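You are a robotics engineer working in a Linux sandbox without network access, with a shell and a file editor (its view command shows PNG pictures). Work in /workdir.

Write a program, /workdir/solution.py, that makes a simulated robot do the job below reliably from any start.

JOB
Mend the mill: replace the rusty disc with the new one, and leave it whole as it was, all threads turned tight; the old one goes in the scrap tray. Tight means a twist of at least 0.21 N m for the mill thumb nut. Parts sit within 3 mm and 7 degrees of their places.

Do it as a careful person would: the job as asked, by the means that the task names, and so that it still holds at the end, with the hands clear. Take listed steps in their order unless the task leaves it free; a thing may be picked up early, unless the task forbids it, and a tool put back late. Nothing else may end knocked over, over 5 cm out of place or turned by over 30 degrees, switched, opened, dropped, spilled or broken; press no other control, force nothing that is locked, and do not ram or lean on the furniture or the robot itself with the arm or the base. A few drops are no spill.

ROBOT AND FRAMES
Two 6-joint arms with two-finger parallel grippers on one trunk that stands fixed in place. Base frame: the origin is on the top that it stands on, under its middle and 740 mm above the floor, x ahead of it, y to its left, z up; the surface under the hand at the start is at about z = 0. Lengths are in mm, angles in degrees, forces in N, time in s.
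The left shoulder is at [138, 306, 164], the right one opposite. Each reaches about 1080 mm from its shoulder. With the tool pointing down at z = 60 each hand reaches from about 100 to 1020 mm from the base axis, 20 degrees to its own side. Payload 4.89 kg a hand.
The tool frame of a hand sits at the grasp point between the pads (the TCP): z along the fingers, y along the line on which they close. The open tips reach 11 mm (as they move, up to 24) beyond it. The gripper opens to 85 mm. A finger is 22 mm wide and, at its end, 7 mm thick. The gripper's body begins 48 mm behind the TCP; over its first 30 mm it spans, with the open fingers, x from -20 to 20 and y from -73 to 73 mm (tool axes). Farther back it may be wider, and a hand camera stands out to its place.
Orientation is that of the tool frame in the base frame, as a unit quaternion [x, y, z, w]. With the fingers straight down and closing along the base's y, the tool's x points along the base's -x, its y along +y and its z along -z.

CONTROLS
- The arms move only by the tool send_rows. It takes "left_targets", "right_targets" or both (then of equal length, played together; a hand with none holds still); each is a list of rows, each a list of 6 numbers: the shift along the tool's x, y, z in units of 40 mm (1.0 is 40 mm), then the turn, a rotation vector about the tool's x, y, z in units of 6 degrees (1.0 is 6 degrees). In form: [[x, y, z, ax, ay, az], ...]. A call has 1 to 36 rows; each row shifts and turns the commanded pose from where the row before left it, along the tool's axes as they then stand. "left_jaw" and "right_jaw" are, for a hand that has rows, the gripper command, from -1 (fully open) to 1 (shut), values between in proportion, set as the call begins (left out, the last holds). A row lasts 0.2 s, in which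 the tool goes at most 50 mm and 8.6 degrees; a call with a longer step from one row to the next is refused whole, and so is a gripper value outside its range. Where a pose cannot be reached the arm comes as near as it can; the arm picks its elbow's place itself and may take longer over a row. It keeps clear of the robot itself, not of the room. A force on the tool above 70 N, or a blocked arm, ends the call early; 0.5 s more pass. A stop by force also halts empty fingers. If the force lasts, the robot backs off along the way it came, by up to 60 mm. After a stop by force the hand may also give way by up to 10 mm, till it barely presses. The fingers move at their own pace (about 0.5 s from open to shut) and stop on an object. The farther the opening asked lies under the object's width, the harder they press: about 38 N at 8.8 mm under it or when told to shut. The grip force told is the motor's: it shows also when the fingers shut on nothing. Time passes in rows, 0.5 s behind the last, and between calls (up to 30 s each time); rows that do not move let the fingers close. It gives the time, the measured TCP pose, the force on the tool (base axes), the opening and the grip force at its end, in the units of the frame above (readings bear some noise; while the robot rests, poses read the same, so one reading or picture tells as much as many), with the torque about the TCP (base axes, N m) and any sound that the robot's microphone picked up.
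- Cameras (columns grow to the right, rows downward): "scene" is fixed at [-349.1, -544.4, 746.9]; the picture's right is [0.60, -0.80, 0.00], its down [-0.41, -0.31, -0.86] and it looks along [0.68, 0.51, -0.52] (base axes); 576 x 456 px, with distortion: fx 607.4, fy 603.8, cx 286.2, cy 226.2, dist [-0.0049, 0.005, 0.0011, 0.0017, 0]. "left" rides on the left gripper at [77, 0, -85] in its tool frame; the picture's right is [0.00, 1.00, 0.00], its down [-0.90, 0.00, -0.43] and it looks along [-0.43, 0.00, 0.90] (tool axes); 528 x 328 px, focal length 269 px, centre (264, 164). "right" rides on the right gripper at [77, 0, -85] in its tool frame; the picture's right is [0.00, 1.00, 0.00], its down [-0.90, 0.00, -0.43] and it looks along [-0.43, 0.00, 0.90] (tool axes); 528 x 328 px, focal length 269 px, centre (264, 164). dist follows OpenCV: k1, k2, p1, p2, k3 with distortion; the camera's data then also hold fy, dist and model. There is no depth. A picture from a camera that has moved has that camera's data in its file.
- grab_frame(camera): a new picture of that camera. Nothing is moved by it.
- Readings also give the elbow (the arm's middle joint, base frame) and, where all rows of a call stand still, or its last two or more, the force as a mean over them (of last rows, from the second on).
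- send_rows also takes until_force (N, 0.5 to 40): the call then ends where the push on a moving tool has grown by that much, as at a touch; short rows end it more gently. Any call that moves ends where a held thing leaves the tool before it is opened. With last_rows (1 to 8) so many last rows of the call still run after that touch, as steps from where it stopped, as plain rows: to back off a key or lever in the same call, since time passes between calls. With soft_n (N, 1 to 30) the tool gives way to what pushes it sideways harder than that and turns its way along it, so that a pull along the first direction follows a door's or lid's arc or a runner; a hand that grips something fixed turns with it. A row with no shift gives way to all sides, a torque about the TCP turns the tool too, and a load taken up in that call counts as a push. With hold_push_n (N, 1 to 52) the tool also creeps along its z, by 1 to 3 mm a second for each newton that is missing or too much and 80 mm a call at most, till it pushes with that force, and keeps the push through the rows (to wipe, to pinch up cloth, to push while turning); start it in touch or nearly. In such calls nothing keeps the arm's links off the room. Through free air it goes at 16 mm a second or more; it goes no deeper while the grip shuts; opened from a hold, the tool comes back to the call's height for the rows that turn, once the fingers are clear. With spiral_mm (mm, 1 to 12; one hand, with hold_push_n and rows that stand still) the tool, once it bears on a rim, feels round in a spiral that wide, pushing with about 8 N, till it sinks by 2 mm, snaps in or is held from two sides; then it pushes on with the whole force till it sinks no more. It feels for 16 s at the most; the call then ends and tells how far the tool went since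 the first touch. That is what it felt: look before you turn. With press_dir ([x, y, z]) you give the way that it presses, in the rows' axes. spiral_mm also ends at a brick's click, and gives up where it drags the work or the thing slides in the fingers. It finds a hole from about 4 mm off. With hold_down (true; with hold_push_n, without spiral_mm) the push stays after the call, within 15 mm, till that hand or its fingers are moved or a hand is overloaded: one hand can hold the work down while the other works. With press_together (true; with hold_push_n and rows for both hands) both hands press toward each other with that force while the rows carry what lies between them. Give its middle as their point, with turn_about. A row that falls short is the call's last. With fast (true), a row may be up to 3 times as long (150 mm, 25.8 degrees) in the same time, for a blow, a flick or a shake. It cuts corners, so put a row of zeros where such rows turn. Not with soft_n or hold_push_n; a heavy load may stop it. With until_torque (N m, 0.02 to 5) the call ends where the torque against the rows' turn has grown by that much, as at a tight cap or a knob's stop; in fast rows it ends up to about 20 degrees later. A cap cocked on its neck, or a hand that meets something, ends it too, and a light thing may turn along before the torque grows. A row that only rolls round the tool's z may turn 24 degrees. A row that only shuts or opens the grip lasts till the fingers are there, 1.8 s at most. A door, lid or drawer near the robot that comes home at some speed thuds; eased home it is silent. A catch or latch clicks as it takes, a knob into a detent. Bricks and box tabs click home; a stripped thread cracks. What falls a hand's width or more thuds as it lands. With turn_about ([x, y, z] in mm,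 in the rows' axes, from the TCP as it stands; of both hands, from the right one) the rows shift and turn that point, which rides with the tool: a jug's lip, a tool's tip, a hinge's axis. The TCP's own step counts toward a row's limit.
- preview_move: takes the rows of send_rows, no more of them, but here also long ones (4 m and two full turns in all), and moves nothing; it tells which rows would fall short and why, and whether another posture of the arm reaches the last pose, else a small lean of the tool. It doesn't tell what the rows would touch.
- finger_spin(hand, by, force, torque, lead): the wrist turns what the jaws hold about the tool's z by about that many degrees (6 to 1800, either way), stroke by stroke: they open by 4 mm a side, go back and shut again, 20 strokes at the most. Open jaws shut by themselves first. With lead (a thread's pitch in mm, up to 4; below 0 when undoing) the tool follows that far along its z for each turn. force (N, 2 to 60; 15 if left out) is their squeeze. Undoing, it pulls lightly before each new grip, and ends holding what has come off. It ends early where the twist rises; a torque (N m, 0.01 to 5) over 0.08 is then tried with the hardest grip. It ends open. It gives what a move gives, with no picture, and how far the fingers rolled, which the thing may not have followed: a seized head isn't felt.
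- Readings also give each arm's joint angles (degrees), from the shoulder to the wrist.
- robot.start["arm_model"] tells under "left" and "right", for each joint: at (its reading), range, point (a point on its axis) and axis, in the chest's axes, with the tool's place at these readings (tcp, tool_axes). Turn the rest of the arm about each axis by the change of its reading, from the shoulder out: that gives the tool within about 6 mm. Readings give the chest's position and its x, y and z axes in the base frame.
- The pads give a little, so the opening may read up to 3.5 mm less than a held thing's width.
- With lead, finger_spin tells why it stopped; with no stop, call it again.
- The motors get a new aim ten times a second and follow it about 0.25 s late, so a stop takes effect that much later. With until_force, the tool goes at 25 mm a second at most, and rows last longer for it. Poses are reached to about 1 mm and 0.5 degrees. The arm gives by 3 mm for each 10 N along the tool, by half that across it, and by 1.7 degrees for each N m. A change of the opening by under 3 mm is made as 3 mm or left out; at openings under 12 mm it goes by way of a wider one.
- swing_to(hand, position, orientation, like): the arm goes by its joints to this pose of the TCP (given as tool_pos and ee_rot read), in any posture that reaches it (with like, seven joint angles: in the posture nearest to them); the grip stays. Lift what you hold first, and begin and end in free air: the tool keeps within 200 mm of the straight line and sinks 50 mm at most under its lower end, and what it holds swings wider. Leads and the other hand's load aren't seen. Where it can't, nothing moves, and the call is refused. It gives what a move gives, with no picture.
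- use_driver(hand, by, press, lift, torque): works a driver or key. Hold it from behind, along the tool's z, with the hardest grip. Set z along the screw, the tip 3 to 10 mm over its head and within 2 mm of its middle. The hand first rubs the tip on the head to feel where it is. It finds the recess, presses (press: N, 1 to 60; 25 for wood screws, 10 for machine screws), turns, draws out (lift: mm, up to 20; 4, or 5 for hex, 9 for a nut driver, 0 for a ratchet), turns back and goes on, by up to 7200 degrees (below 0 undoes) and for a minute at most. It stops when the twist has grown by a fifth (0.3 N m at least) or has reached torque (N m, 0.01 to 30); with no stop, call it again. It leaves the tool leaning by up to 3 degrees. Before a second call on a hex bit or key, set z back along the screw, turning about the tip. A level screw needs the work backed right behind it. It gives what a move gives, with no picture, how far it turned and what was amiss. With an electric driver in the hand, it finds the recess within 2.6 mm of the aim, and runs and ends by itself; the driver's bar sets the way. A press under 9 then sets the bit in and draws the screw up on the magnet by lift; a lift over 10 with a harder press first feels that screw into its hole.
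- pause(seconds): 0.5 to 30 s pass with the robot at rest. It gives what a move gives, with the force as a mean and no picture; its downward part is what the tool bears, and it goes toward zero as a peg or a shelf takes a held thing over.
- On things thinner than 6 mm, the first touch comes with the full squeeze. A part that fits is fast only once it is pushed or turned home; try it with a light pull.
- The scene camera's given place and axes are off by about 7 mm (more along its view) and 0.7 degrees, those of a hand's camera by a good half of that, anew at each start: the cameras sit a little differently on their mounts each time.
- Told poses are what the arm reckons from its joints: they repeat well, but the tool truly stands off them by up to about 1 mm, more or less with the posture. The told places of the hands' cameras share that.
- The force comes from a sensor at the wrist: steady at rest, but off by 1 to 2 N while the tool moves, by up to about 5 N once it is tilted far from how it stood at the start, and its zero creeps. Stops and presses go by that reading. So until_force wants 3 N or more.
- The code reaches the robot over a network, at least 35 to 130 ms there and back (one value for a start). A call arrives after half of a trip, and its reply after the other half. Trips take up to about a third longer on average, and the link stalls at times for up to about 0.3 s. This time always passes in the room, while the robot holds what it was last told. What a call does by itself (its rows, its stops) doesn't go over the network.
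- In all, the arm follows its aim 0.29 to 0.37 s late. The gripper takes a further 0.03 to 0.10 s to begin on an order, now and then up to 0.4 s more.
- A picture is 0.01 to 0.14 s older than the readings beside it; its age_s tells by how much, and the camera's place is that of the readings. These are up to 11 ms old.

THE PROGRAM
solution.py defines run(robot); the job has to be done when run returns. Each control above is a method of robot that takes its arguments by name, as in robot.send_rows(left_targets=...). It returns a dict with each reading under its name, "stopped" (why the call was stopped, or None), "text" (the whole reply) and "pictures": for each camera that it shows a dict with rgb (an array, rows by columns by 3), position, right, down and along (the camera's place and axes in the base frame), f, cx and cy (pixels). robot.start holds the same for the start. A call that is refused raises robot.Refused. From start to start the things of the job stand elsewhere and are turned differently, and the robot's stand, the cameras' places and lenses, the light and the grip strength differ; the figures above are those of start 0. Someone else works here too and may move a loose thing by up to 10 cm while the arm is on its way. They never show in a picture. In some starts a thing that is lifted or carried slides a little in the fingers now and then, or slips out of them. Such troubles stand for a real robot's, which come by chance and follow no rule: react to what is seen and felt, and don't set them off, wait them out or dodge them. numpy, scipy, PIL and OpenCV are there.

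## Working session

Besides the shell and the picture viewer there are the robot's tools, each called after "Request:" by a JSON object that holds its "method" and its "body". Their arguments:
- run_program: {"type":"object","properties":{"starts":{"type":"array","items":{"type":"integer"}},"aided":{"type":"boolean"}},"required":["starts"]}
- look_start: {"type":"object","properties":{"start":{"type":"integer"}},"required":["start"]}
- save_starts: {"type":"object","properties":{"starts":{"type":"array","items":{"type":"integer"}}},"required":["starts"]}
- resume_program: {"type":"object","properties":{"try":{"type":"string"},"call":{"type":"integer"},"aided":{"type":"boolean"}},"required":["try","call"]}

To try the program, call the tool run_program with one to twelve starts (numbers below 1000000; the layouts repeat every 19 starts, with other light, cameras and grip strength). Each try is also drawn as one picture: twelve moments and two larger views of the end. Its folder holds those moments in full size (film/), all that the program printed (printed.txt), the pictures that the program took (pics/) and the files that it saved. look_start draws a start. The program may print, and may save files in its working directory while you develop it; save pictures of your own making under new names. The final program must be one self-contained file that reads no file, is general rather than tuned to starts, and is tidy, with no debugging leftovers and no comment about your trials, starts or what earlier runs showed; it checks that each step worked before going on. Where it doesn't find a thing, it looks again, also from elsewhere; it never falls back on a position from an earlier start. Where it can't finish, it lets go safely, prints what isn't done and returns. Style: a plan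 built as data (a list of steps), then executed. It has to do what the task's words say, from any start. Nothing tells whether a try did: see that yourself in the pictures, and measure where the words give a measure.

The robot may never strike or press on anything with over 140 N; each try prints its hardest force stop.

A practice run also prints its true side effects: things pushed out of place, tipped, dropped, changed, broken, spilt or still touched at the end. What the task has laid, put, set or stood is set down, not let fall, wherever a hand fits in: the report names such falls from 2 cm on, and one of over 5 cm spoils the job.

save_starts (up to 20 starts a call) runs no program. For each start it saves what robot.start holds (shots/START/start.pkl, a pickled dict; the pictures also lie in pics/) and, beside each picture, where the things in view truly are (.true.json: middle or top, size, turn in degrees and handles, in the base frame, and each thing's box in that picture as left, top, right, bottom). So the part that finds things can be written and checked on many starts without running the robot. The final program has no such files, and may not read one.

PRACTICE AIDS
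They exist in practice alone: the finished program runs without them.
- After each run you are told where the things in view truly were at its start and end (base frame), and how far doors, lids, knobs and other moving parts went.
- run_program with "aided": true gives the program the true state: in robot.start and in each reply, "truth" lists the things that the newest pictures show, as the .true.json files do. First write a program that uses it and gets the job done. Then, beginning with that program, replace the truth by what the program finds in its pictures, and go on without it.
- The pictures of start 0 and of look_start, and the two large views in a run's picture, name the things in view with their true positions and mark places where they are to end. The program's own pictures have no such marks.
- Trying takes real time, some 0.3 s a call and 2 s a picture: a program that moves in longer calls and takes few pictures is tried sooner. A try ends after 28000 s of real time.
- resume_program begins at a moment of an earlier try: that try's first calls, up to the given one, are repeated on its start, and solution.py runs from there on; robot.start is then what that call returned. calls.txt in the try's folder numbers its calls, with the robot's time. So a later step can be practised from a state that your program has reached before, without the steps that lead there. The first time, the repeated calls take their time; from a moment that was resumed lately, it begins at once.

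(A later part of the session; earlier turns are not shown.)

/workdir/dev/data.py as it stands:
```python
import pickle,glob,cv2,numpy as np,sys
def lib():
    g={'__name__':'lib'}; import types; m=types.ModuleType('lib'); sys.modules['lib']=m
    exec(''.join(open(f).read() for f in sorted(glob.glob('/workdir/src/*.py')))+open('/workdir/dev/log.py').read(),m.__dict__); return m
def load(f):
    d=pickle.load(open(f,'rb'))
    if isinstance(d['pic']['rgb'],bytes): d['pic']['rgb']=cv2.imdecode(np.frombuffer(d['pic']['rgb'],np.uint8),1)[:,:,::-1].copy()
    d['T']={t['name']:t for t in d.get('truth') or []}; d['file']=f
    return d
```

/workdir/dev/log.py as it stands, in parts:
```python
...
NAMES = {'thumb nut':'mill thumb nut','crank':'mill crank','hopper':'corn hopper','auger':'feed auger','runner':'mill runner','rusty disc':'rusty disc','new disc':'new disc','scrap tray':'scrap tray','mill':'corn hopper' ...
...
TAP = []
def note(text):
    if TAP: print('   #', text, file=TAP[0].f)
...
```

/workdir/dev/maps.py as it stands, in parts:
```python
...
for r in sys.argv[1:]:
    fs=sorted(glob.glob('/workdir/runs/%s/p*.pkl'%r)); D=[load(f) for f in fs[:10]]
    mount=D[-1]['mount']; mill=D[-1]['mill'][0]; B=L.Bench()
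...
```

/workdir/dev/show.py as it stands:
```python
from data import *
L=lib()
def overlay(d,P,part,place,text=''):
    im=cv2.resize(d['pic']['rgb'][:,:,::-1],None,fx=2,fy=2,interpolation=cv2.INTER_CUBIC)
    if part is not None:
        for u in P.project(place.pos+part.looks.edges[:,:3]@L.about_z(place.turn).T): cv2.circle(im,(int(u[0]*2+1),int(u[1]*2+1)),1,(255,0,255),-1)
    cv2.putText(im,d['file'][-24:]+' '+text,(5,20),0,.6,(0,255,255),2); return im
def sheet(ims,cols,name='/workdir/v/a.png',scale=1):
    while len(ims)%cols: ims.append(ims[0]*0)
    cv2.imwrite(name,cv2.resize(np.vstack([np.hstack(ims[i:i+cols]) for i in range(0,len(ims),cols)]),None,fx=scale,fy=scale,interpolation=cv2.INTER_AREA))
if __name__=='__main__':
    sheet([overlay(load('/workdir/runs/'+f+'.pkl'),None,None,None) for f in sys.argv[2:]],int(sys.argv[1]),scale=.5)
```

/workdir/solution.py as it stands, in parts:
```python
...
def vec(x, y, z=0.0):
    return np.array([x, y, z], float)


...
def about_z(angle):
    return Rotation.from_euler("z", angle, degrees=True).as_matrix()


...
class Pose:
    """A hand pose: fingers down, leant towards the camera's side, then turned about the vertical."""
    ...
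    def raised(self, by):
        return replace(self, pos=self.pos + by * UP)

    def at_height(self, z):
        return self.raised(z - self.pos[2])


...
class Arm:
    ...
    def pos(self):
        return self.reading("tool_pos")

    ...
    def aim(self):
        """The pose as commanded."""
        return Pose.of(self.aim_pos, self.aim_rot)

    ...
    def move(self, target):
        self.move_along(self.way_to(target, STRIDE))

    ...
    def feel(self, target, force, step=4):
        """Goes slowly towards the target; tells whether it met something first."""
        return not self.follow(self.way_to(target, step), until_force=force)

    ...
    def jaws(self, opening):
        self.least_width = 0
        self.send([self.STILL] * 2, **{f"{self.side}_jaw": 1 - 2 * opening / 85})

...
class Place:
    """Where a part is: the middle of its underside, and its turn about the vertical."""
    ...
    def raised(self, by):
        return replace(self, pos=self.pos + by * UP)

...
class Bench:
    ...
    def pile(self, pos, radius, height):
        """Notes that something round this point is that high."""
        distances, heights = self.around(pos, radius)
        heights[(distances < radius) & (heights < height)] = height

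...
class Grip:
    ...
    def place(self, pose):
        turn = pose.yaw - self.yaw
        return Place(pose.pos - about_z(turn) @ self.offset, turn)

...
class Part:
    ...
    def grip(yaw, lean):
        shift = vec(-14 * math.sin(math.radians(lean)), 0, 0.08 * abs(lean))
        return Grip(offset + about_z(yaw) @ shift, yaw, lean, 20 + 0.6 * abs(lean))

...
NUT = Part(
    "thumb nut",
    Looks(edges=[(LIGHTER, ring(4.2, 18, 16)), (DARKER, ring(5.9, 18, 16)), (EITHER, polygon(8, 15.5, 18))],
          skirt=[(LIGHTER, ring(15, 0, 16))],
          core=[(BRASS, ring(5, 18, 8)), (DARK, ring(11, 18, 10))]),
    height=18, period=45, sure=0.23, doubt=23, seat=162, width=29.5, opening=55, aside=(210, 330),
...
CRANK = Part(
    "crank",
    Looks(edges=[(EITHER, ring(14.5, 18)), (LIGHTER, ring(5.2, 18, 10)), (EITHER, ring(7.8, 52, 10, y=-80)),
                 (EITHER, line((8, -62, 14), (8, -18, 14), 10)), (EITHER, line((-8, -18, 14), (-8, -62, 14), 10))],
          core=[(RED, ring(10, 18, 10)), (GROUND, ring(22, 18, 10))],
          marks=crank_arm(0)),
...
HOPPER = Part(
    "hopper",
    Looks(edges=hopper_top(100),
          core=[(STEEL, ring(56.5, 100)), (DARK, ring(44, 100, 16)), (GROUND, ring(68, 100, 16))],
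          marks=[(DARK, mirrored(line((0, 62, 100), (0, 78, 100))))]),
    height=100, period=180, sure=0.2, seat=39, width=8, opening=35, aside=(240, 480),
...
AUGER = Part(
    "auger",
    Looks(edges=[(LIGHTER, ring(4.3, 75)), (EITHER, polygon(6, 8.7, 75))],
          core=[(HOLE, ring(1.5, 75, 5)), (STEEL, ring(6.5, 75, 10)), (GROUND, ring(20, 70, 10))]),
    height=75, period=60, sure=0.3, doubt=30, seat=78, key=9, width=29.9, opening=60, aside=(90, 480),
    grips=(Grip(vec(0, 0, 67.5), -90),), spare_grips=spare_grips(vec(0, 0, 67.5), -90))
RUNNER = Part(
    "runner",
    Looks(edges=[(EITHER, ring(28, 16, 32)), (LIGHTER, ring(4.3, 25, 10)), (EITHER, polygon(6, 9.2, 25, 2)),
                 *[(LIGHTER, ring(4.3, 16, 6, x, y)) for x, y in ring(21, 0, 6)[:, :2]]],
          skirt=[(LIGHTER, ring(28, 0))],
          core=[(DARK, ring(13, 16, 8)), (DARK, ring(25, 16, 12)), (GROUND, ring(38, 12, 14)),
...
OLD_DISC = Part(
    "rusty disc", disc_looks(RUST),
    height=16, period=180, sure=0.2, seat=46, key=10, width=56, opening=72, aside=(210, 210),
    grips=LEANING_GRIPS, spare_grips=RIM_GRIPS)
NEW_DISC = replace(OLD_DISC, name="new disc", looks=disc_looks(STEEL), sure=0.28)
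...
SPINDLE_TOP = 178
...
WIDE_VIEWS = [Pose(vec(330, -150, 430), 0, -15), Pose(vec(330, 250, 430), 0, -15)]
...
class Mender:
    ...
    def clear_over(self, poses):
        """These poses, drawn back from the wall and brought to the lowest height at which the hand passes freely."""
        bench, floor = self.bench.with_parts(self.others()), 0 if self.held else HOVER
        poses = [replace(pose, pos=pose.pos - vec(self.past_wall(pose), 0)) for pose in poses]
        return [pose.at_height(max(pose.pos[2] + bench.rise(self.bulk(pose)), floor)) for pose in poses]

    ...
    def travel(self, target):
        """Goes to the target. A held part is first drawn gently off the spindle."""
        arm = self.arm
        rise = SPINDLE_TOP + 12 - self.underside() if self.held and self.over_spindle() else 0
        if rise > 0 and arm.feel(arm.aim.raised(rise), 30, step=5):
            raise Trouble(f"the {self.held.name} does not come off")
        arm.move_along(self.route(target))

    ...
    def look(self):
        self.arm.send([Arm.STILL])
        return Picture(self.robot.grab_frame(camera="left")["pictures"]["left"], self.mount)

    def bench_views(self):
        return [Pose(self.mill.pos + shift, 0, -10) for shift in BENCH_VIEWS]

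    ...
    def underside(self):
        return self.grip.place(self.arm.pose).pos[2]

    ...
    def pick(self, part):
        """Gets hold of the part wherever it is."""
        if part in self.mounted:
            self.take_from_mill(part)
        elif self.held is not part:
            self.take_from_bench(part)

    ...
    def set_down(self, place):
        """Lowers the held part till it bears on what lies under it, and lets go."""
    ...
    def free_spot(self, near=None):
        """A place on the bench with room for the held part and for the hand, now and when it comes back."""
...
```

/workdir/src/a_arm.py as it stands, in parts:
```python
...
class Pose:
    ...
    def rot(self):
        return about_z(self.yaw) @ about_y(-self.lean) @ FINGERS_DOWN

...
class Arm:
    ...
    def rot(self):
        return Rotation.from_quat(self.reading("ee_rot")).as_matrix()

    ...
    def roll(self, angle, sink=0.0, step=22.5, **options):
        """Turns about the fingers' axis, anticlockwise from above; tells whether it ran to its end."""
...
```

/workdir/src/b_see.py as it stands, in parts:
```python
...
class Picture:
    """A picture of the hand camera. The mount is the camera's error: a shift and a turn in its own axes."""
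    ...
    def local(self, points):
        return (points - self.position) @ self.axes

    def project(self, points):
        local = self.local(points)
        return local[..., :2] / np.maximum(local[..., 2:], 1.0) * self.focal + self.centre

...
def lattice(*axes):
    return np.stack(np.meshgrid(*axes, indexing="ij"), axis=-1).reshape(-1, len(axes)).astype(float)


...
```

View /workdir/v/a.png

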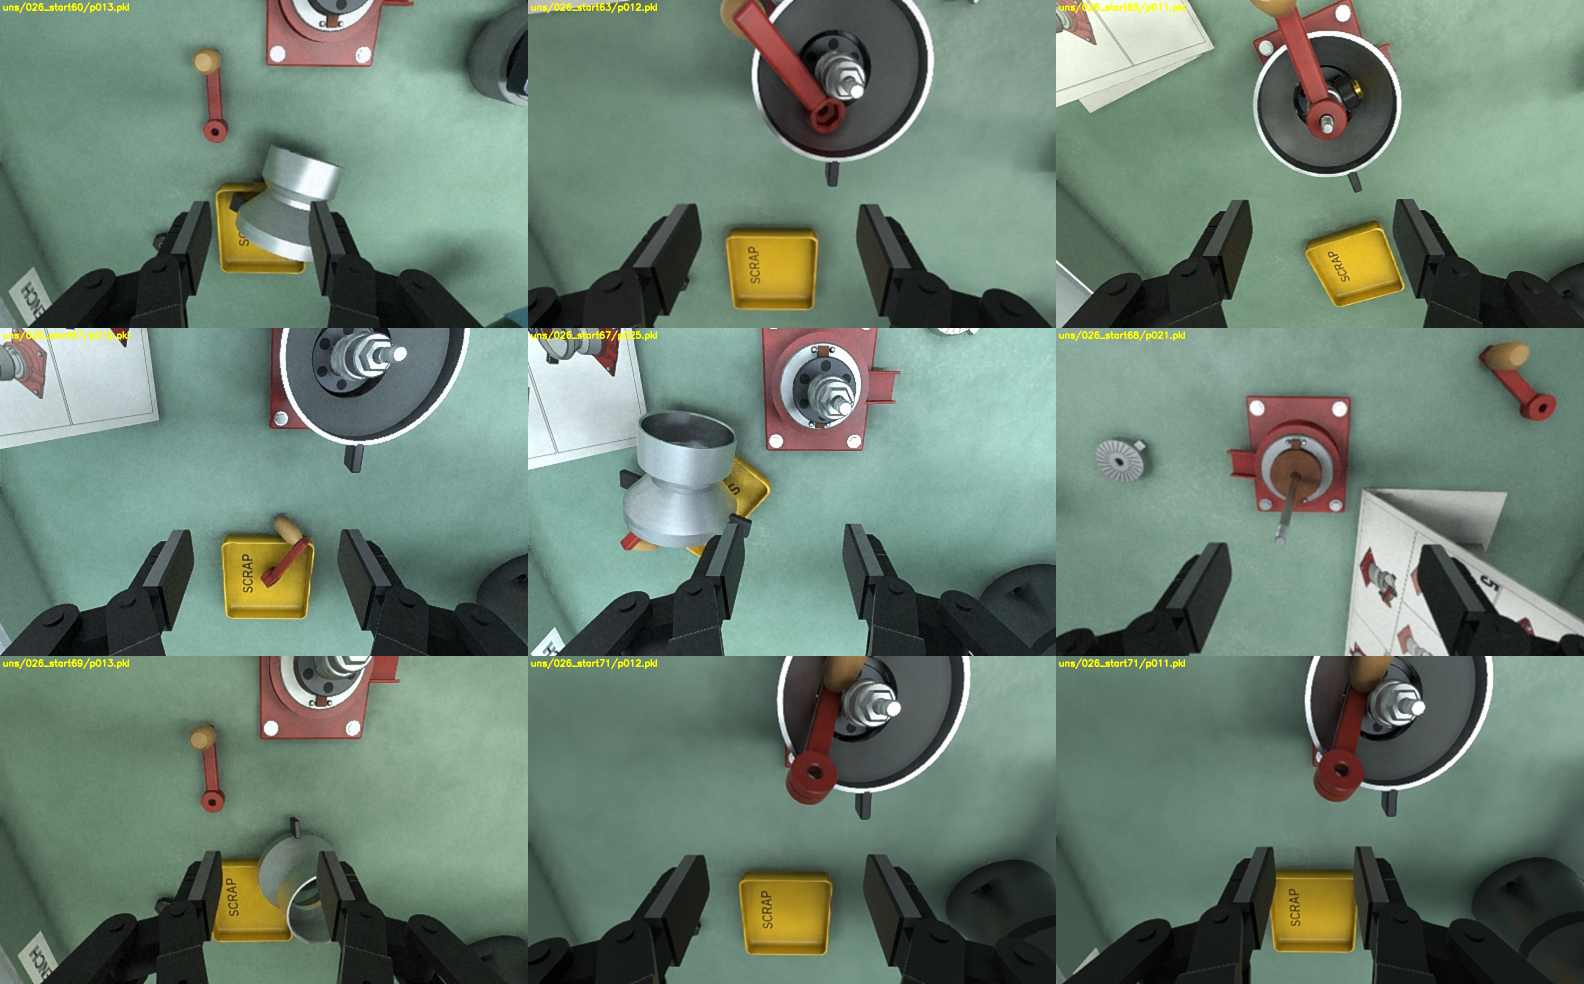

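```bash
cd /workdir; mkdir -p old/src_v3; cp src/*.py old/src_v3/; cat > dev/exp_views.py <<'E'


# ---- experiment: drop each part near the mill or the tray and take views round it
def xviews(m, part):
    s = TAP[0]; t = s.truth[NAMES[part.name]]; near = vec(*t['centre'][:2]) + vec(*m.rng.uniform(-15, 15, 2))
    views = [p.at_height(max(p.pos[2], 270)) for p in m.clear_over([Pose(near - about_z(yaw) @ vec(50, 0), yaw) for yaw in (90, 0, -90, 180)])]
    s.step_ = 'views %s %d' % (part.name, s.k)
    for view in islice(filter(m.reaches, views), 3):
        m.travel(view); m.look()
    t = s.truth[NAMES[part.name]]; note('XREST %s %s' % (s.step_, (np.round(t['centre'] - m.mill.pos).tolist(), t['tilt'])))
    s.step_ = 'x'
    if t['foot_top_z'][0] < 30:
        m.bench.pile(vec(*t['centre'][:2]), 40, t['foot_top_z'][1])
def xpart(m, part):
    arm = m.arm; rng = m.rng; s = TAP[0]
    m.pick(part)
    if part is NUT and rng.random() < .3: return m.set_down(m.free_spot())
    if part is not NEW_DISC: arm.feel(arm.aim.raised(SPINDLE_TOP + 12 - m.underside()), 30, step=5)
    r = rng.uniform(*{'thumb nut': (70, 200), 'crank': (15, 70), 'hopper': (25, 90), 'auger': (15, 70)}.get(part.name, (12, 60)))
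    spot = m.mill.pos + about_z(rng.uniform(35, 100)) @ vec(r, 0, 200)
    pose = m.grip.pose(Place(spot, m.grip.place(arm.pose).turn))
    if part is NEW_DISC: m.travel(m.grip.pose(Place(spot, m.mill.turn)).raised(15))
    else: arm.move(pose)
    arm.jaws(arm.width + 7); m.held = None
    arm.move(arm.aim.raised(60)); arm.jaws(85)
    s.step_ = 'wide %s %d' % (part.name, s.k)
    for view in (m.bench_views()[0], WIDE_VIEWS[1]):
        m.travel(view); m.look()
    xviews(m, part)
def xinit(m): m.rng = np.random.default_rng(int(m.robot.start['pictures']['left']['rgb'].sum()))
def print(*a, **k):
    import builtins
    if k: builtins.print(*a, **k)
ATTEMPTS = 1
_s3 = succeeds
def succeeds(m, title, *a): return _s3(m, title, *a) or title.startswith('drop')
PLAN = PLAN[:5] + [('x', xinit)] + [('drop ' + p.name, xpart, p) for p in (NUT, CRANK, HOPPER, AUGER, RUNNER, OLD_DISC, NEW_DISC)]
E
cat src/*.py dev/log.py dev/exp_views.py > solution.py; python3 -c "import solution"; cd dev; python3 -c "
from data import *
d=load('/workdir/runs/026_start71/p012.pkl'); print(d['T']['mill crank']); print(d['T']['corn hopper'])"
```

```text
{'name': 'mill crank', 'centre': [345.0, 144.0, 140.0], 'size': [108.0, 29.0, 52.0], 'yaw': -109.0, 'tilt': 48, 'foot_top_z': [82.0, 198.0]}
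{'name': 'corn hopper', 'centre': [321.0, 139.0, 89.0], 'size': [160.0, 116.0, 100.0], 'yaw': -86.0, 'tilt': 0, 'foot_top_z': [39.0, 139.0]}
```

Request:
{"method": "run_program", "body": {"starts": [60,61,63,65,66,67,68,69,70,71], "aided": true}}

```text
start 60: the program ran to its end; ended at 443 s after 293 calls; force stops 0; side effects: cm scrap was pushed out of place; cm disc rusty was dropped, not set down; cm runner was dropped, not set down; cm hopper was dropped, not set down; cm disc was dropped, not set down; cm crank was dropped, not set down; picture: runs/027_start60/film.png
truly, at the start (base frame, mm): new disc middle [323.0, -214.0, 8.0], turned -131.0 degrees; feed auger middle [220.0, -60.0, 115.0], turned -90.0 degrees; corn hopper middle [220.0, -60.0, 89.0], turned -90.0 degrees; mill crank middle [220.0, -100.0, 170.0], turned -90.0 degrees; mill thumb nut middle [220.0, -60.0, 171.0], turned -90.0 degrees; scrap top [280.0, 240.0, 4.0], turned -90.0 degrees; corn mill leaflet middle [506.0, -371.0, 133.0], turned -85.0 degrees; scrap tray middle [280.0, 240.0, 13.0], turned -90.0 degrees
truly, at the end (base frame, mm): new disc middle [276.0, 52.0, 13.0], turned -58.0 degrees; mill runner middle [163.0, 25.0, 2.0], turned 6.0 degrees; feed auger middle [371.0, 420.0, 38.0], turned -94.0 degrees; corn hopper middle [444.0, 153.0, 52.0], turned -47.0 degrees; mill crank middle [326.0, -22.0, 26.0], turned -82.0 degrees; mill thumb nut middle [430.0, 270.0, 9.0], turned -180.0 degrees; rusty disc middle [305.0, 106.0, 8.0], turned -103.0 degrees; scrap tray middle [290.0, 302.0, 13.0], turned -98.0 degrees

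start 61: the program ran to its end; ended at 391 s after 252 calls; force stops 0; side effects: cm auger was dropped, not set down; cm disc was dropped, not set down; cm hopper was dropped, not set down; picture: runs/027_start61/film.png
truly, at the start (base frame, mm): feed auger middle [220.0, -60.0, 115.0], turned -90.0 degrees; corn hopper middle [220.0, -60.0, 89.0], turned -90.0 degrees; mill crank middle [220.0, -100.0, 170.0], turned -90.0 degrees; mill thumb nut middle [220.0, -60.0, 171.0], turned -90.0 degrees; scrap top [280.0, 240.0, 4.0], turned -90.0 degrees; corn mill leaflet middle [453.0, -319.0, 133.0], turned -109.0 degrees; scrap tray middle [280.0, 240.0, 13.0], turned -90.0 degrees
truly, at the end (base frame, mm):

start 63: the program ran to its end; ended at 478 s after 319 calls; force stops 0; side effects: cm disc rusty was dropped, not set down; cm hopper was dropped, not set down; cm auger was dropped, not set down; cm disc was dropped, not set down; cm crank was dropped, not set down; cm runner was dropped, not set down; picture: runs/027_start63/film.png
truly, at the start (base frame, mm): new disc middle [243.0, -197.0, 8.0], turned 133.0 degrees; mill runner middle [370.0, -110.0, 74.0], turned -90.0 degrees; feed auger middle [370.0, -110.0, 115.0], turned -90.0 degrees; corn hopper middle [370.0, -110.0, 89.0], turned -90.0 degrees; mill crank middle [370.0, -150.0, 170.0], turned -90.0 degrees; mill thumb nut middle [370.0, -110.0, 171.0], turned -90.0 degrees; scrap top [430.0, 190.0, 4.0], turned -90.0 degrees; corn mill leaflet middle [656.0, -369.0, 133.0], turned -83.0 degrees; scrap tray middle [430.0, 190.0, 13.0], turned -90.0 degrees
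truly, at the end (base frame, mm): new disc middle [247.0, 135.0, 8.0], turned -144.0 degrees; feed auger middle [658.0, 100.0, 14.0], turned -60.0 degrees; mill crank middle [172.0, 39.0, 13.0], turned 63.0 degrees; mill thumb nut middle [37.0, -52.0, 9.0], turned 78.0 degrees; rusty disc middle [477.0, -166.0, 8.0], turned -57.0 degrees; scrap top [433.0, 199.0, 4.0], turned -88.0 degrees; scrap tray middle [433.0, 199.0, 13.0], turned -88.0 degrees

start 65: the program ran to its end; ended at 478 s after 307 calls; force stops 0; side effects: cm scrap was pushed out of place; cm disc rusty was dropped, not set down; cm auger was dropped, not set down; cm crank was dropped, not set down; cm runner was dropped, not set down; cm disc was dropped, not set down; picture: runs/027_start65/film.png
truly, at the start (base frame, mm): new disc middle [197.0, -206.0, 8.0], turned 87.0 degrees; mill runner middle [370.0, -110.0, 74.0], turned -90.0 degrees; feed auger middle [370.0, -110.0, 115.0], turned -90.0 degrees; corn hopper middle [370.0, -110.0, 89.0], turned -90.0 degrees; mill crank middle [370.0, -150.0, 170.0], turned -90.0 degrees; mill thumb nut middle [370.0, -110.0, 171.0], turned -90.0 degrees; scrap top [430.0, 190.0, 4.0], turned -90.0 degrees; corn mill leaflet middle [577.0, -401.0, 133.0], turned -88.0 degrees; scrap tray middle [430.0, 190.0, 13.0], turned -90.0 degrees
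truly, at the end (base frame, mm):

start 66: the program ran to its end; ended at 478 s after 319 calls; force stops 0; side effects: cm scrap was pushed out of place; cm disc rusty was dropped, not set down; cm disc was dropped, not set down; cm runner was dropped, not set down; cm hopper was dropped, not set down; cm auger was dropped, not set down; picture: runs/027_start66/film.png
truly, at the start (base frame, mm): new disc middle [190.0, -150.0, 8.0], turned -103.0 degrees; mill runner middle [420.0, 40.0, 74.0], turned -90.0 degrees; feed auger middle [420.0, 40.0, 115.0], turned -90.0 degrees; corn hopper middle [420.0, 40.0, 89.0], turned -90.0 degrees; mill crank middle [420.0, 0.0, 170.0], turned -90.0 degrees; mill thumb nut middle [420.0, 40.0, 171.0], turned -90.0 degrees; scrap top [480.0, 340.0, 4.0], turned -90.0 degrees; corn mill leaflet middle [603.0, -275.0, 133.0], turned -85.0 degrees; scrap tray middle [480.0, 340.0, 13.0], turned -90.0 degrees
truly, at the end (base frame, mm): new disc middle [371.0, 201.0, 8.0], turned 169.0 degrees; mill runner middle [449.0, 275.0, 13.0], turned -97.0 degrees; feed auger middle [386.0, 340.0, 14.0], turned -10.0 degrees; corn hopper middle [306.0, 192.0, 51.0], turned 2.0 degrees; mill crank middle [740.0, 285.0, 26.0], turned 162.0 degrees; mill thumb nut middle [274.0, 75.0, 14.0], turned -45.0 degrees; rusty disc middle [607.0, 177.0, 8.0], turned -171.0 degrees; scrap top [491.0, 395.0, 4.0], turned -105.0 degrees; scrap tray middle [491.0, 395.0, 13.0], turned -105.0 degrees

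start 67: the program ran to its end; ended at 374 s after 245 calls; force stops 0; side effects: cm nut on the floor; picture: runs/027_start67/film.png
truly, at the start (base frame, mm): new disc middle [287.0, 13.0, 8.0], turned 142.0 degrees; mill runner middle [420.0, 90.0, 74.0], turned -90.0 degrees; feed auger middle [420.0, 90.0, 115.0], turned -90.0 degrees; corn hopper middle [420.0, 90.0, 89.0], turned -90.0 degrees; mill crank middle [420.0, 50.0, 170.0], turned -90.0 degrees; mill thumb nut middle [420.0, 90.0, 171.0], turned -90.0 degrees; scrap top [480.0, 390.0, 4.0], turned -90.0 degrees; scrap tray middle [480.0, 390.0, 13.0], turned -90.0 degrees
truly, at the end (base frame, mm): new disc middle [471.0, 250.0, 8.0], turned -139.0 degrees; mill runner middle [419.0, 90.0, 74.0], turned -86.0 degrees; feed auger middle [419.0, 90.0, 115.0], turned -91.0 degrees; corn hopper middle [445.0, 65.0, 153.0], turned -162.0 degrees; mill crank middle [581.0, 71.0, 13.0], turned -99.0 degrees; rusty disc middle [420.0, 90.0, 54.0], turned -90.0 degrees; scrap top [480.0, 390.0, 4.0], turned -90.0 degrees; scrap tray middle [480.0, 390.0, 13.0], turned -90.0 degrees; corn mill leaflet middle [702.0, -56.0, 133.0], turned -91.0 degrees

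start 68: the program ran to its end; ended at 455 s after 303 calls; force stops 0; side effects: cm scrap was pushed out of place; cm disc rusty was dropped, not set down; cm hopper was dropped, not set down; cm runner was dropped, not set down; cm disc was dropped, not set down; cm auger was dropped, not set down; picture: runs/027_start68/film.png
truly, at the start (base frame, mm): new disc middle [200.0, 37.0, 8.0], turned 35.0 degrees; mill runner middle [420.0, 40.0, 74.0], turned -90.0 degrees; feed auger middle [420.0, 40.0, 115.0], turned -90.0 degrees; corn hopper middle [420.0, 40.0, 89.0], turned -90.0 degrees; mill crank middle [420.0, 0.0, 170.0], turned -90.0 degrees; mill thumb nut middle [420.0, 40.0, 171.0], turned -90.0 degrees; scrap top [480.0, 340.0, 4.0], turned -90.0 degrees; corn mill leaflet middle [594.0, -211.0, 133.0], turned -91.0 degrees; scrap tray middle [480.0, 340.0, 13.0], turned -90.0 degrees
truly, at the end (base frame, mm): mill runner middle [194.0, 388.0, 28.0], turned 141.0 degrees; feed auger middle [486.0, 216.0, 14.0], turned 172.0 degrees; corn hopper middle [550.0, 190.0, 52.0], turned 9.0 degrees; mill crank middle [262.0, 489.0, 13.0], turned -28.0 degrees; mill thumb nut middle [631.0, 371.0, 9.0], turned 135.0 degrees

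start 69: the program ran to its end; ended at 477 s after 302 calls; force stops 0; side effects: cm scrap was pushed out of place; cm disc rusty was dropped, not set down; cm hopper was dropped, not set down; cm disc was dropped, not set down; cm runner was dropped, not set down; cm auger was dropped, not set down; picture: runs/027_start69/film.png
truly, at the start (base frame, mm): new disc middle [196.0, -306.0, 8.0], turned -128.0 degrees; mill runner middle [420.0, -60.0, 74.0], turned -90.0 degrees; feed auger middle [420.0, -60.0, 115.0], turned -90.0 degrees; corn hopper middle [420.0, -60.0, 89.0], turned -90.0 degrees; mill crank middle [420.0, -100.0, 170.0], turned -90.0 degrees; mill thumb nut middle [420.0, -60.0, 171.0], turned -90.0 degrees; scrap top [480.0, 240.0, 4.0], turned -90.0 degrees; corn mill leaflet middle [596.0, -395.0, 133.0], turned -104.0 degrees; scrap tray middle [480.0, 240.0, 13.0], turned -90.0 degrees
truly, at the end (base frame, mm): new disc middle [555.0, 269.0, 8.0], turned 132.0 degrees; mill runner middle [471.0, 230.0, 13.0], turned -43.0 degrees; feed auger middle [371.0, 128.0, 14.0], turned -109.0 degrees; corn hopper middle [643.0, 128.0, 50.0], turned 16.0 degrees; mill crank middle [793.0, 217.0, 13.0], turned -129.0 degrees; mill thumb nut middle [631.0, 270.0, 9.0], turned 135.0 degrees; rusty disc middle [448.0, 152.0, 8.0], turned 42.0 degrees; scrap top [487.0, 422.0, 4.0], turned -68.0 degrees; scrap tray middle [487.0, 422.0, 13.0], turned -68.0 degrees

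start 70: the program ran to its end; ended at 472 s after 319 calls; force stops 0; side effects: cm disc rusty was dropped, not set down; cm runner was dropped, not set down; cm auger was dropped, not set down; cm disc was dropped, not set down; cm hopper was dropped, not set down; picture: runs/027_start70/film.png
truly, at the start (base frame, mm): new disc middle [144.0, 217.0, 8.0], turned -33.0 degrees; mill runner middle [270.0, 140.0, 74.0], turned -90.0 degrees; feed auger middle [270.0, 140.0, 115.0], turned -90.0 degrees; corn hopper middle [270.0, 140.0, 89.0], turned -90.0 degrees; mill crank middle [270.0, 100.0, 170.0], turned -90.0 degrees; mill thumb nut middle [270.0, 140.0, 171.0], turned -90.0 degrees; scrap top [330.0, 440.0, 4.0], turned -90.0 degrees; corn mill leaflet middle [510.0, -122.0, 133.0], turned -84.0 degrees
truly, at the end (base frame, mm): new disc middle [461.0, 307.0, 8.0], turned 127.0 degrees; feed auger middle [482.0, 194.0, 14.0], turned 11.0 degrees

start 71: the program ran to its end; ended at 361 s after 228 calls; force stops 0; side effects: none; picture: runs/027_start71/film.png
truly, at the start (base frame, mm): new disc middle [139.0, -78.0, 8.0], turned -32.0 degrees; feed auger middle [320.0, 140.0, 115.0], turned -90.0 degrees; corn hopper middle [320.0, 140.0, 89.0], turned -90.0 degrees; mill crank middle [320.0, 100.0, 170.0], turned -90.0 degrees; mill thumb nut middle [320.0, 140.0, 171.0], turned -90.0 degrees; corn mill leaflet middle [468.0, -224.0, 133.0], turned -103.0 degrees; scrap tray middle [380.0, 440.0, 13.0], turned -90.0 degrees
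truly, at the end (base frame, mm): new disc middle [284.0, 339.0, 8.0], turned -165.0 degrees; mill runner middle [320.0, 140.0, 74.0], turned -107.0 degrees; feed auger middle [320.0, 141.0, 115.0], turned -107.0 degrees; corn hopper middle [336.0, 110.0, 152.0], turned -65.0 degrees; mill crank middle [344.0, -1.0, 13.0], turned -61.0 degrees; mill thumb nut middle [516.0, 424.0, 9.0], turned -74.0 degrees; rusty disc middle [320.0, 139.0, 54.0], turned -89.0 degrees; scrap top [380.0, 440.0, 4.0], turned -90.0 degrees; scrap tray middle [380.0, 440.0, 13.0], turned -90.0 degrees
```

```bash
cd /workdir/runs; for d in 027*; do echo $d $(grep -E "XREST|TROUBLE" $d/log.txt | sed 's/.*XREST views//; s/\.0//g; s/.*TROUBLE/ !/' | cut -c1-42| tr '\n' ';'); done
```

```text
027_start60 crank 11 ([92, 24, 26], 0); hopper 16 ([224, 213, 52], 81); ! the part slipped out of the fingers; runner 22 ([-57, 85, 2], 84); rusty disc 27 ([85, 166, 8], 0); new disc 34 ([56, 112, 13], 10);
027_start61 crank 11 ([165, -94, 26], 0); hopper 16 ([-51, 89, 65], 28); auger 21 ([131, 116, 14], 91); ! the fingers met something on the way to; ! the fingers met something on the way to; new disc 28 ([-38, -156, 8], 0);
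027_start63 thumb nut 11 ([-27, 125, 9], 0); crank 16 ([-130, 180, 13], 90); hopper 21 ([5, 511, 52], 81); auger 26 ([288, 210, 14], 91); runner 31 ([209, 122, 3], 79); rusty disc 36 ([107, -56, 8], 180); new disc 43 ([-123, 245, 8], 0);
027_start65 crank 11 ([252, -52, 15], 90); hopper 15 ([101, 333, 52], 81); auger 20 ([-98, 188, 14], 91); runner 25 ([190, 13, 2], 82); rusty disc 30 ([0, -0, 54], 0); new disc 37 ([-132, 454, 8], 0);
027_start66 thumb nut 11 ([-146, 35, 14], 90); crank 16 ([80, 104, 13], 90); hopper 21 ([-60, 119, 51], 81); auger 26 ([-1, 148, 15], 90); runner 31 ([29, 232, 25], 31); rusty disc 36 ([187, 137, 8], 0); new disc 43 ([-49, 161, 8], 0);
027_start67 thumb nut 11 ([-100, 506, -731], 180); crank 16 ([161, -19, 13], 90); hopper 21 ([28, 20, 152], 59); ! the fingers met something on the way to; ! the fingers met something on the way to; ! the fingers met something on the way to; new disc 28 ([51, 160, 8], 180);
027_start68 crank 11 ([24, 2, 165], 0); hopper 16 ([59, 134, 52], 81); auger 21 ([22, 108, 14], 91); runner 26 ([-225, 348, 28], 90); rusty disc 30 ([1, -0, 54], 0); new disc 37 ([37, 243, 8], 180);
027_start69 crank 11 ([-1, 11, 133], 98); hopper 16 ([223, 188, 50], 180); auger 21 ([-26, 177, 14], 91); runner 26 ([49, 257, 13], 0); rusty disc 31 ([-0, -1, 54], 0); new disc 38 ([135, 329, 8], 0);
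027_start70 thumb nut 11 ([218, 274, 9], 180); crank 16 ([11, 1, 152], 63); hopper 21 ([67, 310, 65], 168); auger 26 ([209, 63, 14], 91); runner 31 ([236, 138, 13], 0); rusty disc 36 ([-0, 0, 54], 0); new disc 43 ([191, 167, 8], 180);
027_start71 thumb nut 11 ([196, 284, 9], 180); crank 16 ([-5, 11, 134], 94); ! the hopper is not on the mill; ! the auger is not on the mill; ! the fingers met something on the way to; ! the fingers met something on the way to; new disc 23 ([-36, 199, 8], 0);
```

```bash
cd /workdir/dev; cat > crops.py <<'E'
from show import *
import sys
def sets(pattern='027*'):
    out={}
    for f in sorted(glob.glob('/workdir/runs/%s/p*.pkl'%pattern)):
        d=pickle.load(open(f,'rb'))
        if d['step'].startswith('views'): out.setdefault((f.split('/')[-2],d['step']),[]).append(f)
    return out
def crop(d,P,c,r,im=None,size=200):
    big=overlay(d,P,None,None) if im is None else im; u=P.project(c); R=2*r*P.focal/P.local(c)[2]; k=size/2/R
    return cv2.warpAffine(big,np.array([[k,0,size/2-k*2*u[0]],[0,k,size/2-k*2*u[1]]]),(size,size))
if __name__=='__main__':
    ims=[]; sizes={}
    for (run,step),fs in sets().items():
        name=step[6:].rsplit(' ',1)[0]
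        for f in fs[:1]:
            d=load(f); t=d['T'].get(L.NAMES[name])
            if not t or t['tilt']<5: continue
            sizes[name]=t['size']; P=L.Picture(d['pic'],d['mount'])
            im=crop(d,P,np.array(t['centre']),max(t['size'])*.5+12); cv2.putText(im,'%s %s %d'%(run[-2:],name[:6],t['tilt']),(3,14),0,.5,(0,255,255),1); ims.append((name,im))
    print(sizes); ims.sort(key=lambda x:x[0]); sheet([i for _,i in ims],8)
E
python3 crops.py
```

```text
{'hopper': [160.0, 116.0, 100.0], 'runner': [56.0, 56.0, 25.0], 'new disc': [74.0, 56.0, 16.0], 'auger': [30.0, 30.0, 75.0], 'crank': [108.0, 29.0, 52.0], 'rusty disc': [74.0, 56.0, 16.0], 'thumb nut': [31.0, 31.0, 18.0]}
```

View /workdir/v/a.png

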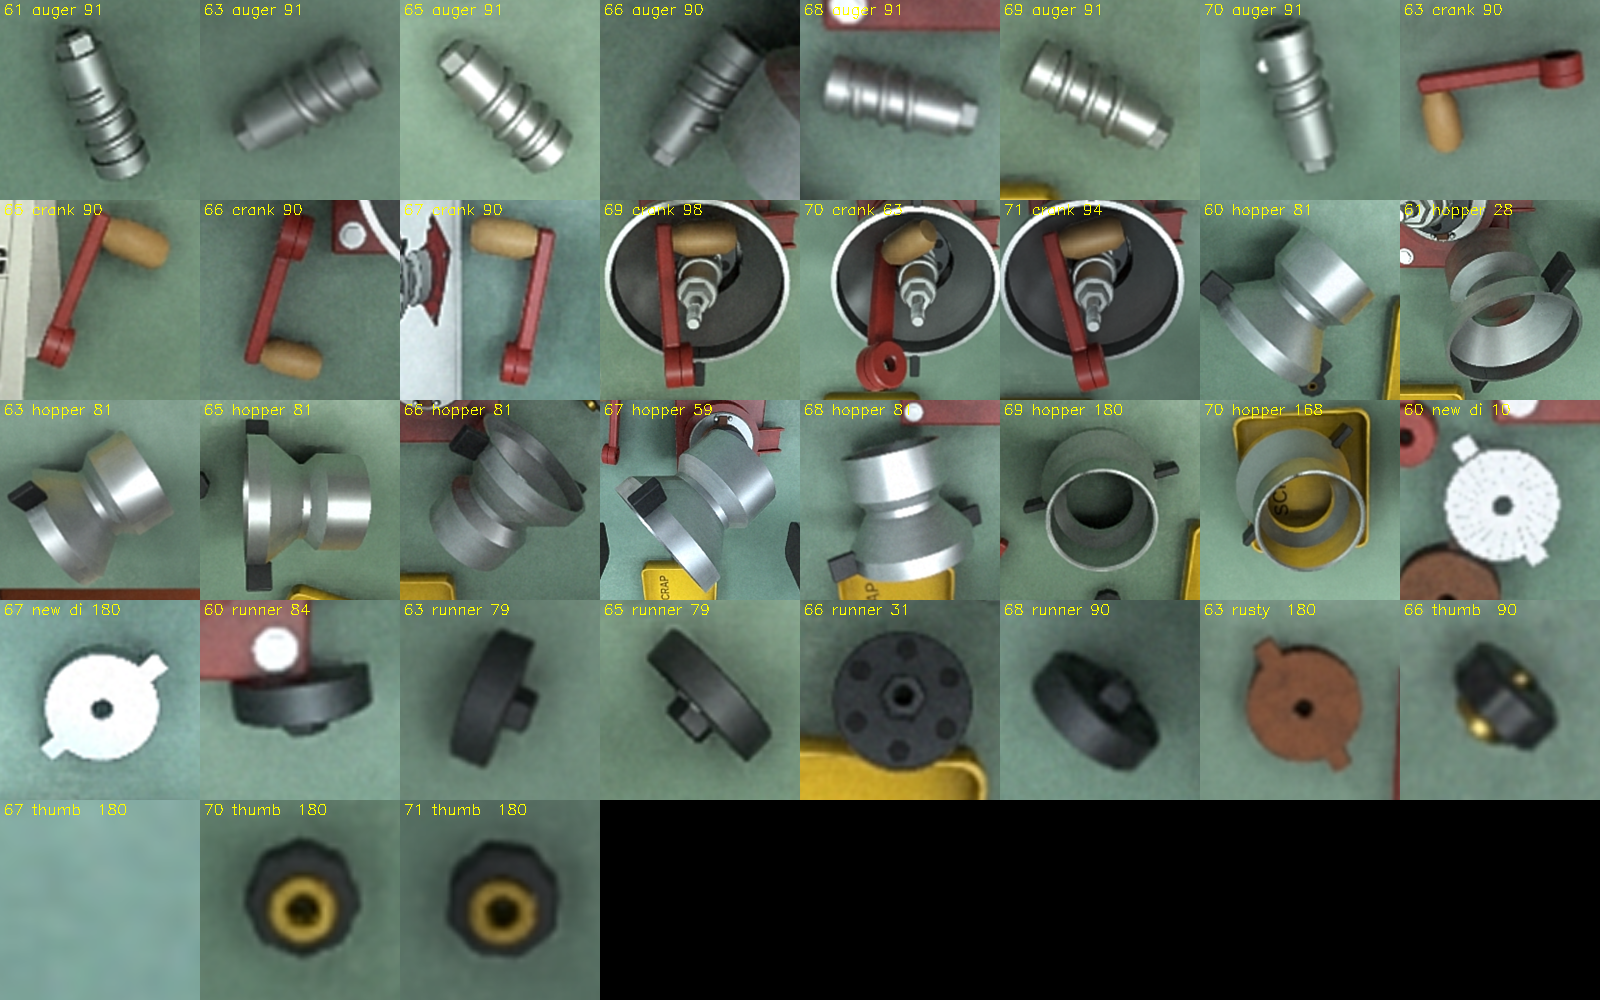

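```bash
cd /workdir/dev; cat > tumble.py <<'E'
from crops import *
from multiprocessing import Pool
import time, math
from scipy.spatial.transform import Rotation
vec,UP,ring=L.vec,L.UP,L.ring
def drum(*sections,y=0): return np.vstack([ring(r,z,16,y=y)[:,:3] for r,z in sections])
def block(x,ys,zs): return L.lattice((-x,x),ys,zs)
METAL=L.BARE_METAL
SOLID={
 'thumb nut':[(L.DARK,drum((15.3,5.5),(15.3,18))),(L.BRASS,drum((8.5,0),(8.5,5.5)))],
 'crank':[(L.RED,drum((14.5,0),(14.5,18))),(L.RED,block(8,(-88,-12),(0,10))),(L.TAN,drum((9,10),(13,22),(13,38),(8,52),y=-80))],
 'hopper':[(METAL,drum((42,0),(42,36),(28,47))),(METAL,drum((28,48),(58,84),(58,100))),(L.DARK,block(4,(58,80),(80,100))),(L.DARK,block(4,(-80,-58),(80,100)))],
 'auger':[(METAL,drum((13.5,0),(14,40),(12,62),(8,66),(8,75)))],
 'runner':[(L.DARK,drum((28,0),(28,16))),(L.DARK,drum((9,16),(9,25)))],
 'rusty disc':[(L.RUST,drum((28,0),(28,16))),(L.RUST,block(4.7,(27,37),(0,11))),(L.RUST,block(4.7,(-37,-27),(0,11)))],
}
SOLID['new disc']=[(L.STEEL,p) for _,p in SOLID['rusty disc']]
OTHERS=[L.GREEN,L.YELLOW,L.RED,L.TAN,L.RUST,L.DARK,L.STEEL]
def unlikeness(colours,tint): return np.sqrt(np.min([(((colours-m)/s)**2).sum(-1) for m,s in np.float32(tint)],axis=0))
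def share(P,tint):
    skip=[tint]+([L.DARK,L.STEEL] if tint is METAL else [L.YELLOW,L.TAN] if tint is L.BRASS else [L.RUST] if tint in(L.RED,L.TAN) else [])
    rest=unlikeness(P.colour,sum((t for t in OTHERS if t not in skip),[])); own=unlikeness(P.colour,tint)
    return np.float32(rest/(rest+own))
DIRS=ring(1,0,12)[:,:2].astype(np.float32)
def sample(m,u): return cv2.remap(m,u.reshape(len(u),-1,2).astype(np.float32),None,cv2.INTER_LINEAR,borderMode=cv2.BORDER_CONSTANT,borderValue=.3)
def score(views,solid,pos,rot,band):
    total=0
    for P,maps in views:
        got=0; length=0
        for (tint,pts),m in zip(solid,maps):
            u=P.project(pos[:,None]+pts@rot.transpose(0,2,1)).astype(np.float32)
            c=np.take_along_axis(u,(u@DIRS.T).argmax(1)[...,None],1); side=np.roll(c,-1,1)-c
            ln=np.linalg.norm(side,axis=-1); out=side[...,::-1]*np.float32((1,-1))/(ln[...,None]+1e-6)
            mid=c.mean(1,keepdims=True); w=band*P.focal/P.local(pos[0])[2]
            for s in (.25,.75):
                e=c+s*side
                v=.5*sample(m,e-w*out)+.5*sample(m,(e+mid)/2)-.7*sample(m,e+w*out)
                got=got+(v*ln).sum(1); length=length+ln.sum(1)
        total=total+got/length
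    return total/len(views)
def fit(pics,name,near,top):
    solid=SOLID[name]; allp=np.vstack([p for _,p in solid]); mid=(allp.min(0)+allp.max(0))/2; solid=[(t,p-mid) for t,p in solid]; allp=allp-mid
    views=[(P,[share(P,t) for t,_ in solid]) for P in pics]; rng=np.random.default_rng(0); size=np.linalg.norm(allp,axis=1).max()
    # likely middles
    spots=near+L.lattice(np.arange(-60,61,5),np.arange(-60,61,5),np.arange(5,top,5))
    ball=Rotation.random(30,random_state=1).apply(allp[rng.integers(len(allp),size=30)]*.6)
    s=sum(sample(np.max(maps,0),P.project(spots[:,None]+ball)).mean(1) for P,maps in views)
    best=spots[np.argsort(-s)[:400]]
    N=12000; pos=best[rng.integers(len(best),size=N)]+rng.normal(0,3,(N,3)); rot=Rotation.random(N,random_state=0)
    def rate(pos,rot,band):
        R=rot.as_matrix(); low=pos[:,2]+(R[:,2]@allp.T).min(1)
        return score(views,solid,pos,R,band)-.002*np.clip(-low,0,None)-.001*np.clip(low,0,30)
    sc=rate(pos,rot,size/8); keep=np.argsort(-sc)[:120]; pos,rot=pos[keep],rot[keep]
    for k,(n,spread) in enumerate([(120,1)]*3+[(50,.6)]*4+[(16,.35)]*5+[(5,.15)]*6):
        M=25 if n>20 else 60; pos,rot=pos[:n],rot[:n]; idx=np.repeat(np.arange(n),M); noise=rng.normal(0,spread,(n*M,6)); noise[::M]=0
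        p=pos[idx]+noise[:,:3]*size/8; r=Rotation.from_rotvec(noise[:,3:]*.25)*rot[idx]
        sc=rate(p,r,max(1.5,spread*size/8)).reshape(n,M); b=sc.argmax(1)+M*np.arange(n); b=b[np.argsort(-sc.max(1))]; pos,rot=p[b],r[b]
    R=rot[0].as_matrix(); return pos[0],R,sc.max(),solid
def job(item):
    (run,step),fs=item; name=step[6:].rsplit(' ',1)[0]; ds=[load(f) for f in fs]; t=ds[-1]['T'].get(L.NAMES[name])
    if not t or t['centre'][2]<0 or len(sys.argv)>1 and name not in sys.argv[1:]: return
    c=np.array(t['centre']); t0=time.time(); pics=[L.Picture(d['pic'],d['mount']) for d in ds]
    pos,R,q,solid=fit(pics,name,vec(c[0]+15,c[1]-20),190 if name in('crank','hopper') else 70)
    tilt=math.degrees(math.acos(np.clip(R[2,2],-1,1))); d,P=ds[0],pics[0]; big=overlay(d,P,None,None)
    for _,p in solid: cv2.polylines(big,[cv2.convexHull(np.int32(P.project(pos+p@R.T)*2+1))],True,(255,0,255),1)
    im=crop(d,P,c,max(t['size'])*.5+12,big,160); cv2.putText(im,'%s %d/%d q%.2f'%(run[-2:],tilt,t['tilt'],q),(3,12),0,.45,(0,255,255),1)
    return name,'%s %-10s n%d tilt %3d/%3d err %s q %.2f %.0fs'%(run[-2:],name,len(fs),tilt,t['tilt'],np.round(pos-c).astype(int),q,time.time()-t0),im,abs(tilt-t['tilt'])>12 or np.linalg.norm(pos-c)>6
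if __name__=='__main__':
    with Pool(2) as pool: Rs=sorted([r for r in pool.map(job,list(sets().items())) if r],key=lambda r:r[0])
    for r in Rs:
        if r[3]: print(r[1])
    print(sum(r[3] for r in Rs),'bad of',len(Rs)); sheet([r[2] for r in Rs],10)
E
nproc; time python3 tumble.py
```

```text
2
66 auger      n3 tilt  84/ 90 err [ 1 -1  6] q 0.46 1s
69 auger      n3 tilt  77/ 91 err [0 1 6] q 0.52 1s
60 crank      n3 tilt 158/  0 err [  2  -2 -14] q 0.36 2s
68 crank      n3 tilt 174/  0 err [  1   8 -39] q 0.34 2s
69 crank      n3 tilt 165/ 98 err [ -35  -47 -112] q 0.25 2s
70 crank      n3 tilt  19/ 63 err [   1  -47 -123] q 0.24 2s
71 crank      n3 tilt  36/ 94 err [  33  -49 -102] q 0.25 2s
61 hopper     n3 tilt  85/ 28 err [-11  16  13] q 0.32 2s
63 hopper     n3 tilt  82/ 81 err [-1 -2  7] q 0.40 3s
65 hopper     n3 tilt  84/ 81 err [-1 -1  6] q 0.39 3s
69 hopper     n3 tilt 175/180 err [1 0 8] q 0.27 2s
70 hopper     n3 tilt  66/168 err [27 -7 -5] q 0.18 2s
60 new disc   n3 tilt  25/ 10 err [-1  0  5] q 0.44 2s
63 new disc   n3 tilt  18/  0 err [-1  0  8] q 0.51 1s
65 new disc   n3 tilt  86/  0 err [-56  -8  30] q 0.09 1s
66 new disc   n3 tilt  19/  0 err [2 0 8] q 0.41 1s
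67 new disc   n3 tilt 164/180 err [0 1 7] q 0.49 1s
68 new disc   n3 tilt 129/180 err [ 18 -90  16] q 0.30 1s
70 new disc   n3 tilt  57/180 err [-31  -7  28] q 0.37 1s
60 runner     n3 tilt  96/ 84 err [-2 -1 15] q 0.33 1s
63 runner     n3 tilt  90/ 79 err [-19   3  25] q 0.30 2s
65 runner     n3 tilt  94/ 82 err [-4 13 27] q 0.32 1s
66 runner     n3 tilt 131/ 31 err [ 1  3 -1] q 0.41 1s
70 runner     n3 tilt 159/  0 err [-1  1 -2] q 0.44 1s
63 thumb nut  n3 tilt 167/  0 err [1 2 6] q 0.45 1s
66 thumb nut  n3 tilt 106/ 90 err [2 1 5] q 0.44 1s
70 thumb nut  n3 tilt 153/180 err [1 0 5] q 0.26 1s
71 thumb nut  n3 tilt  98/180 err [-13   0   7] q 0.31 1s
28 bad of 49
real	0m41.634s
user	1m18.749s
sys	0m2.410s
```

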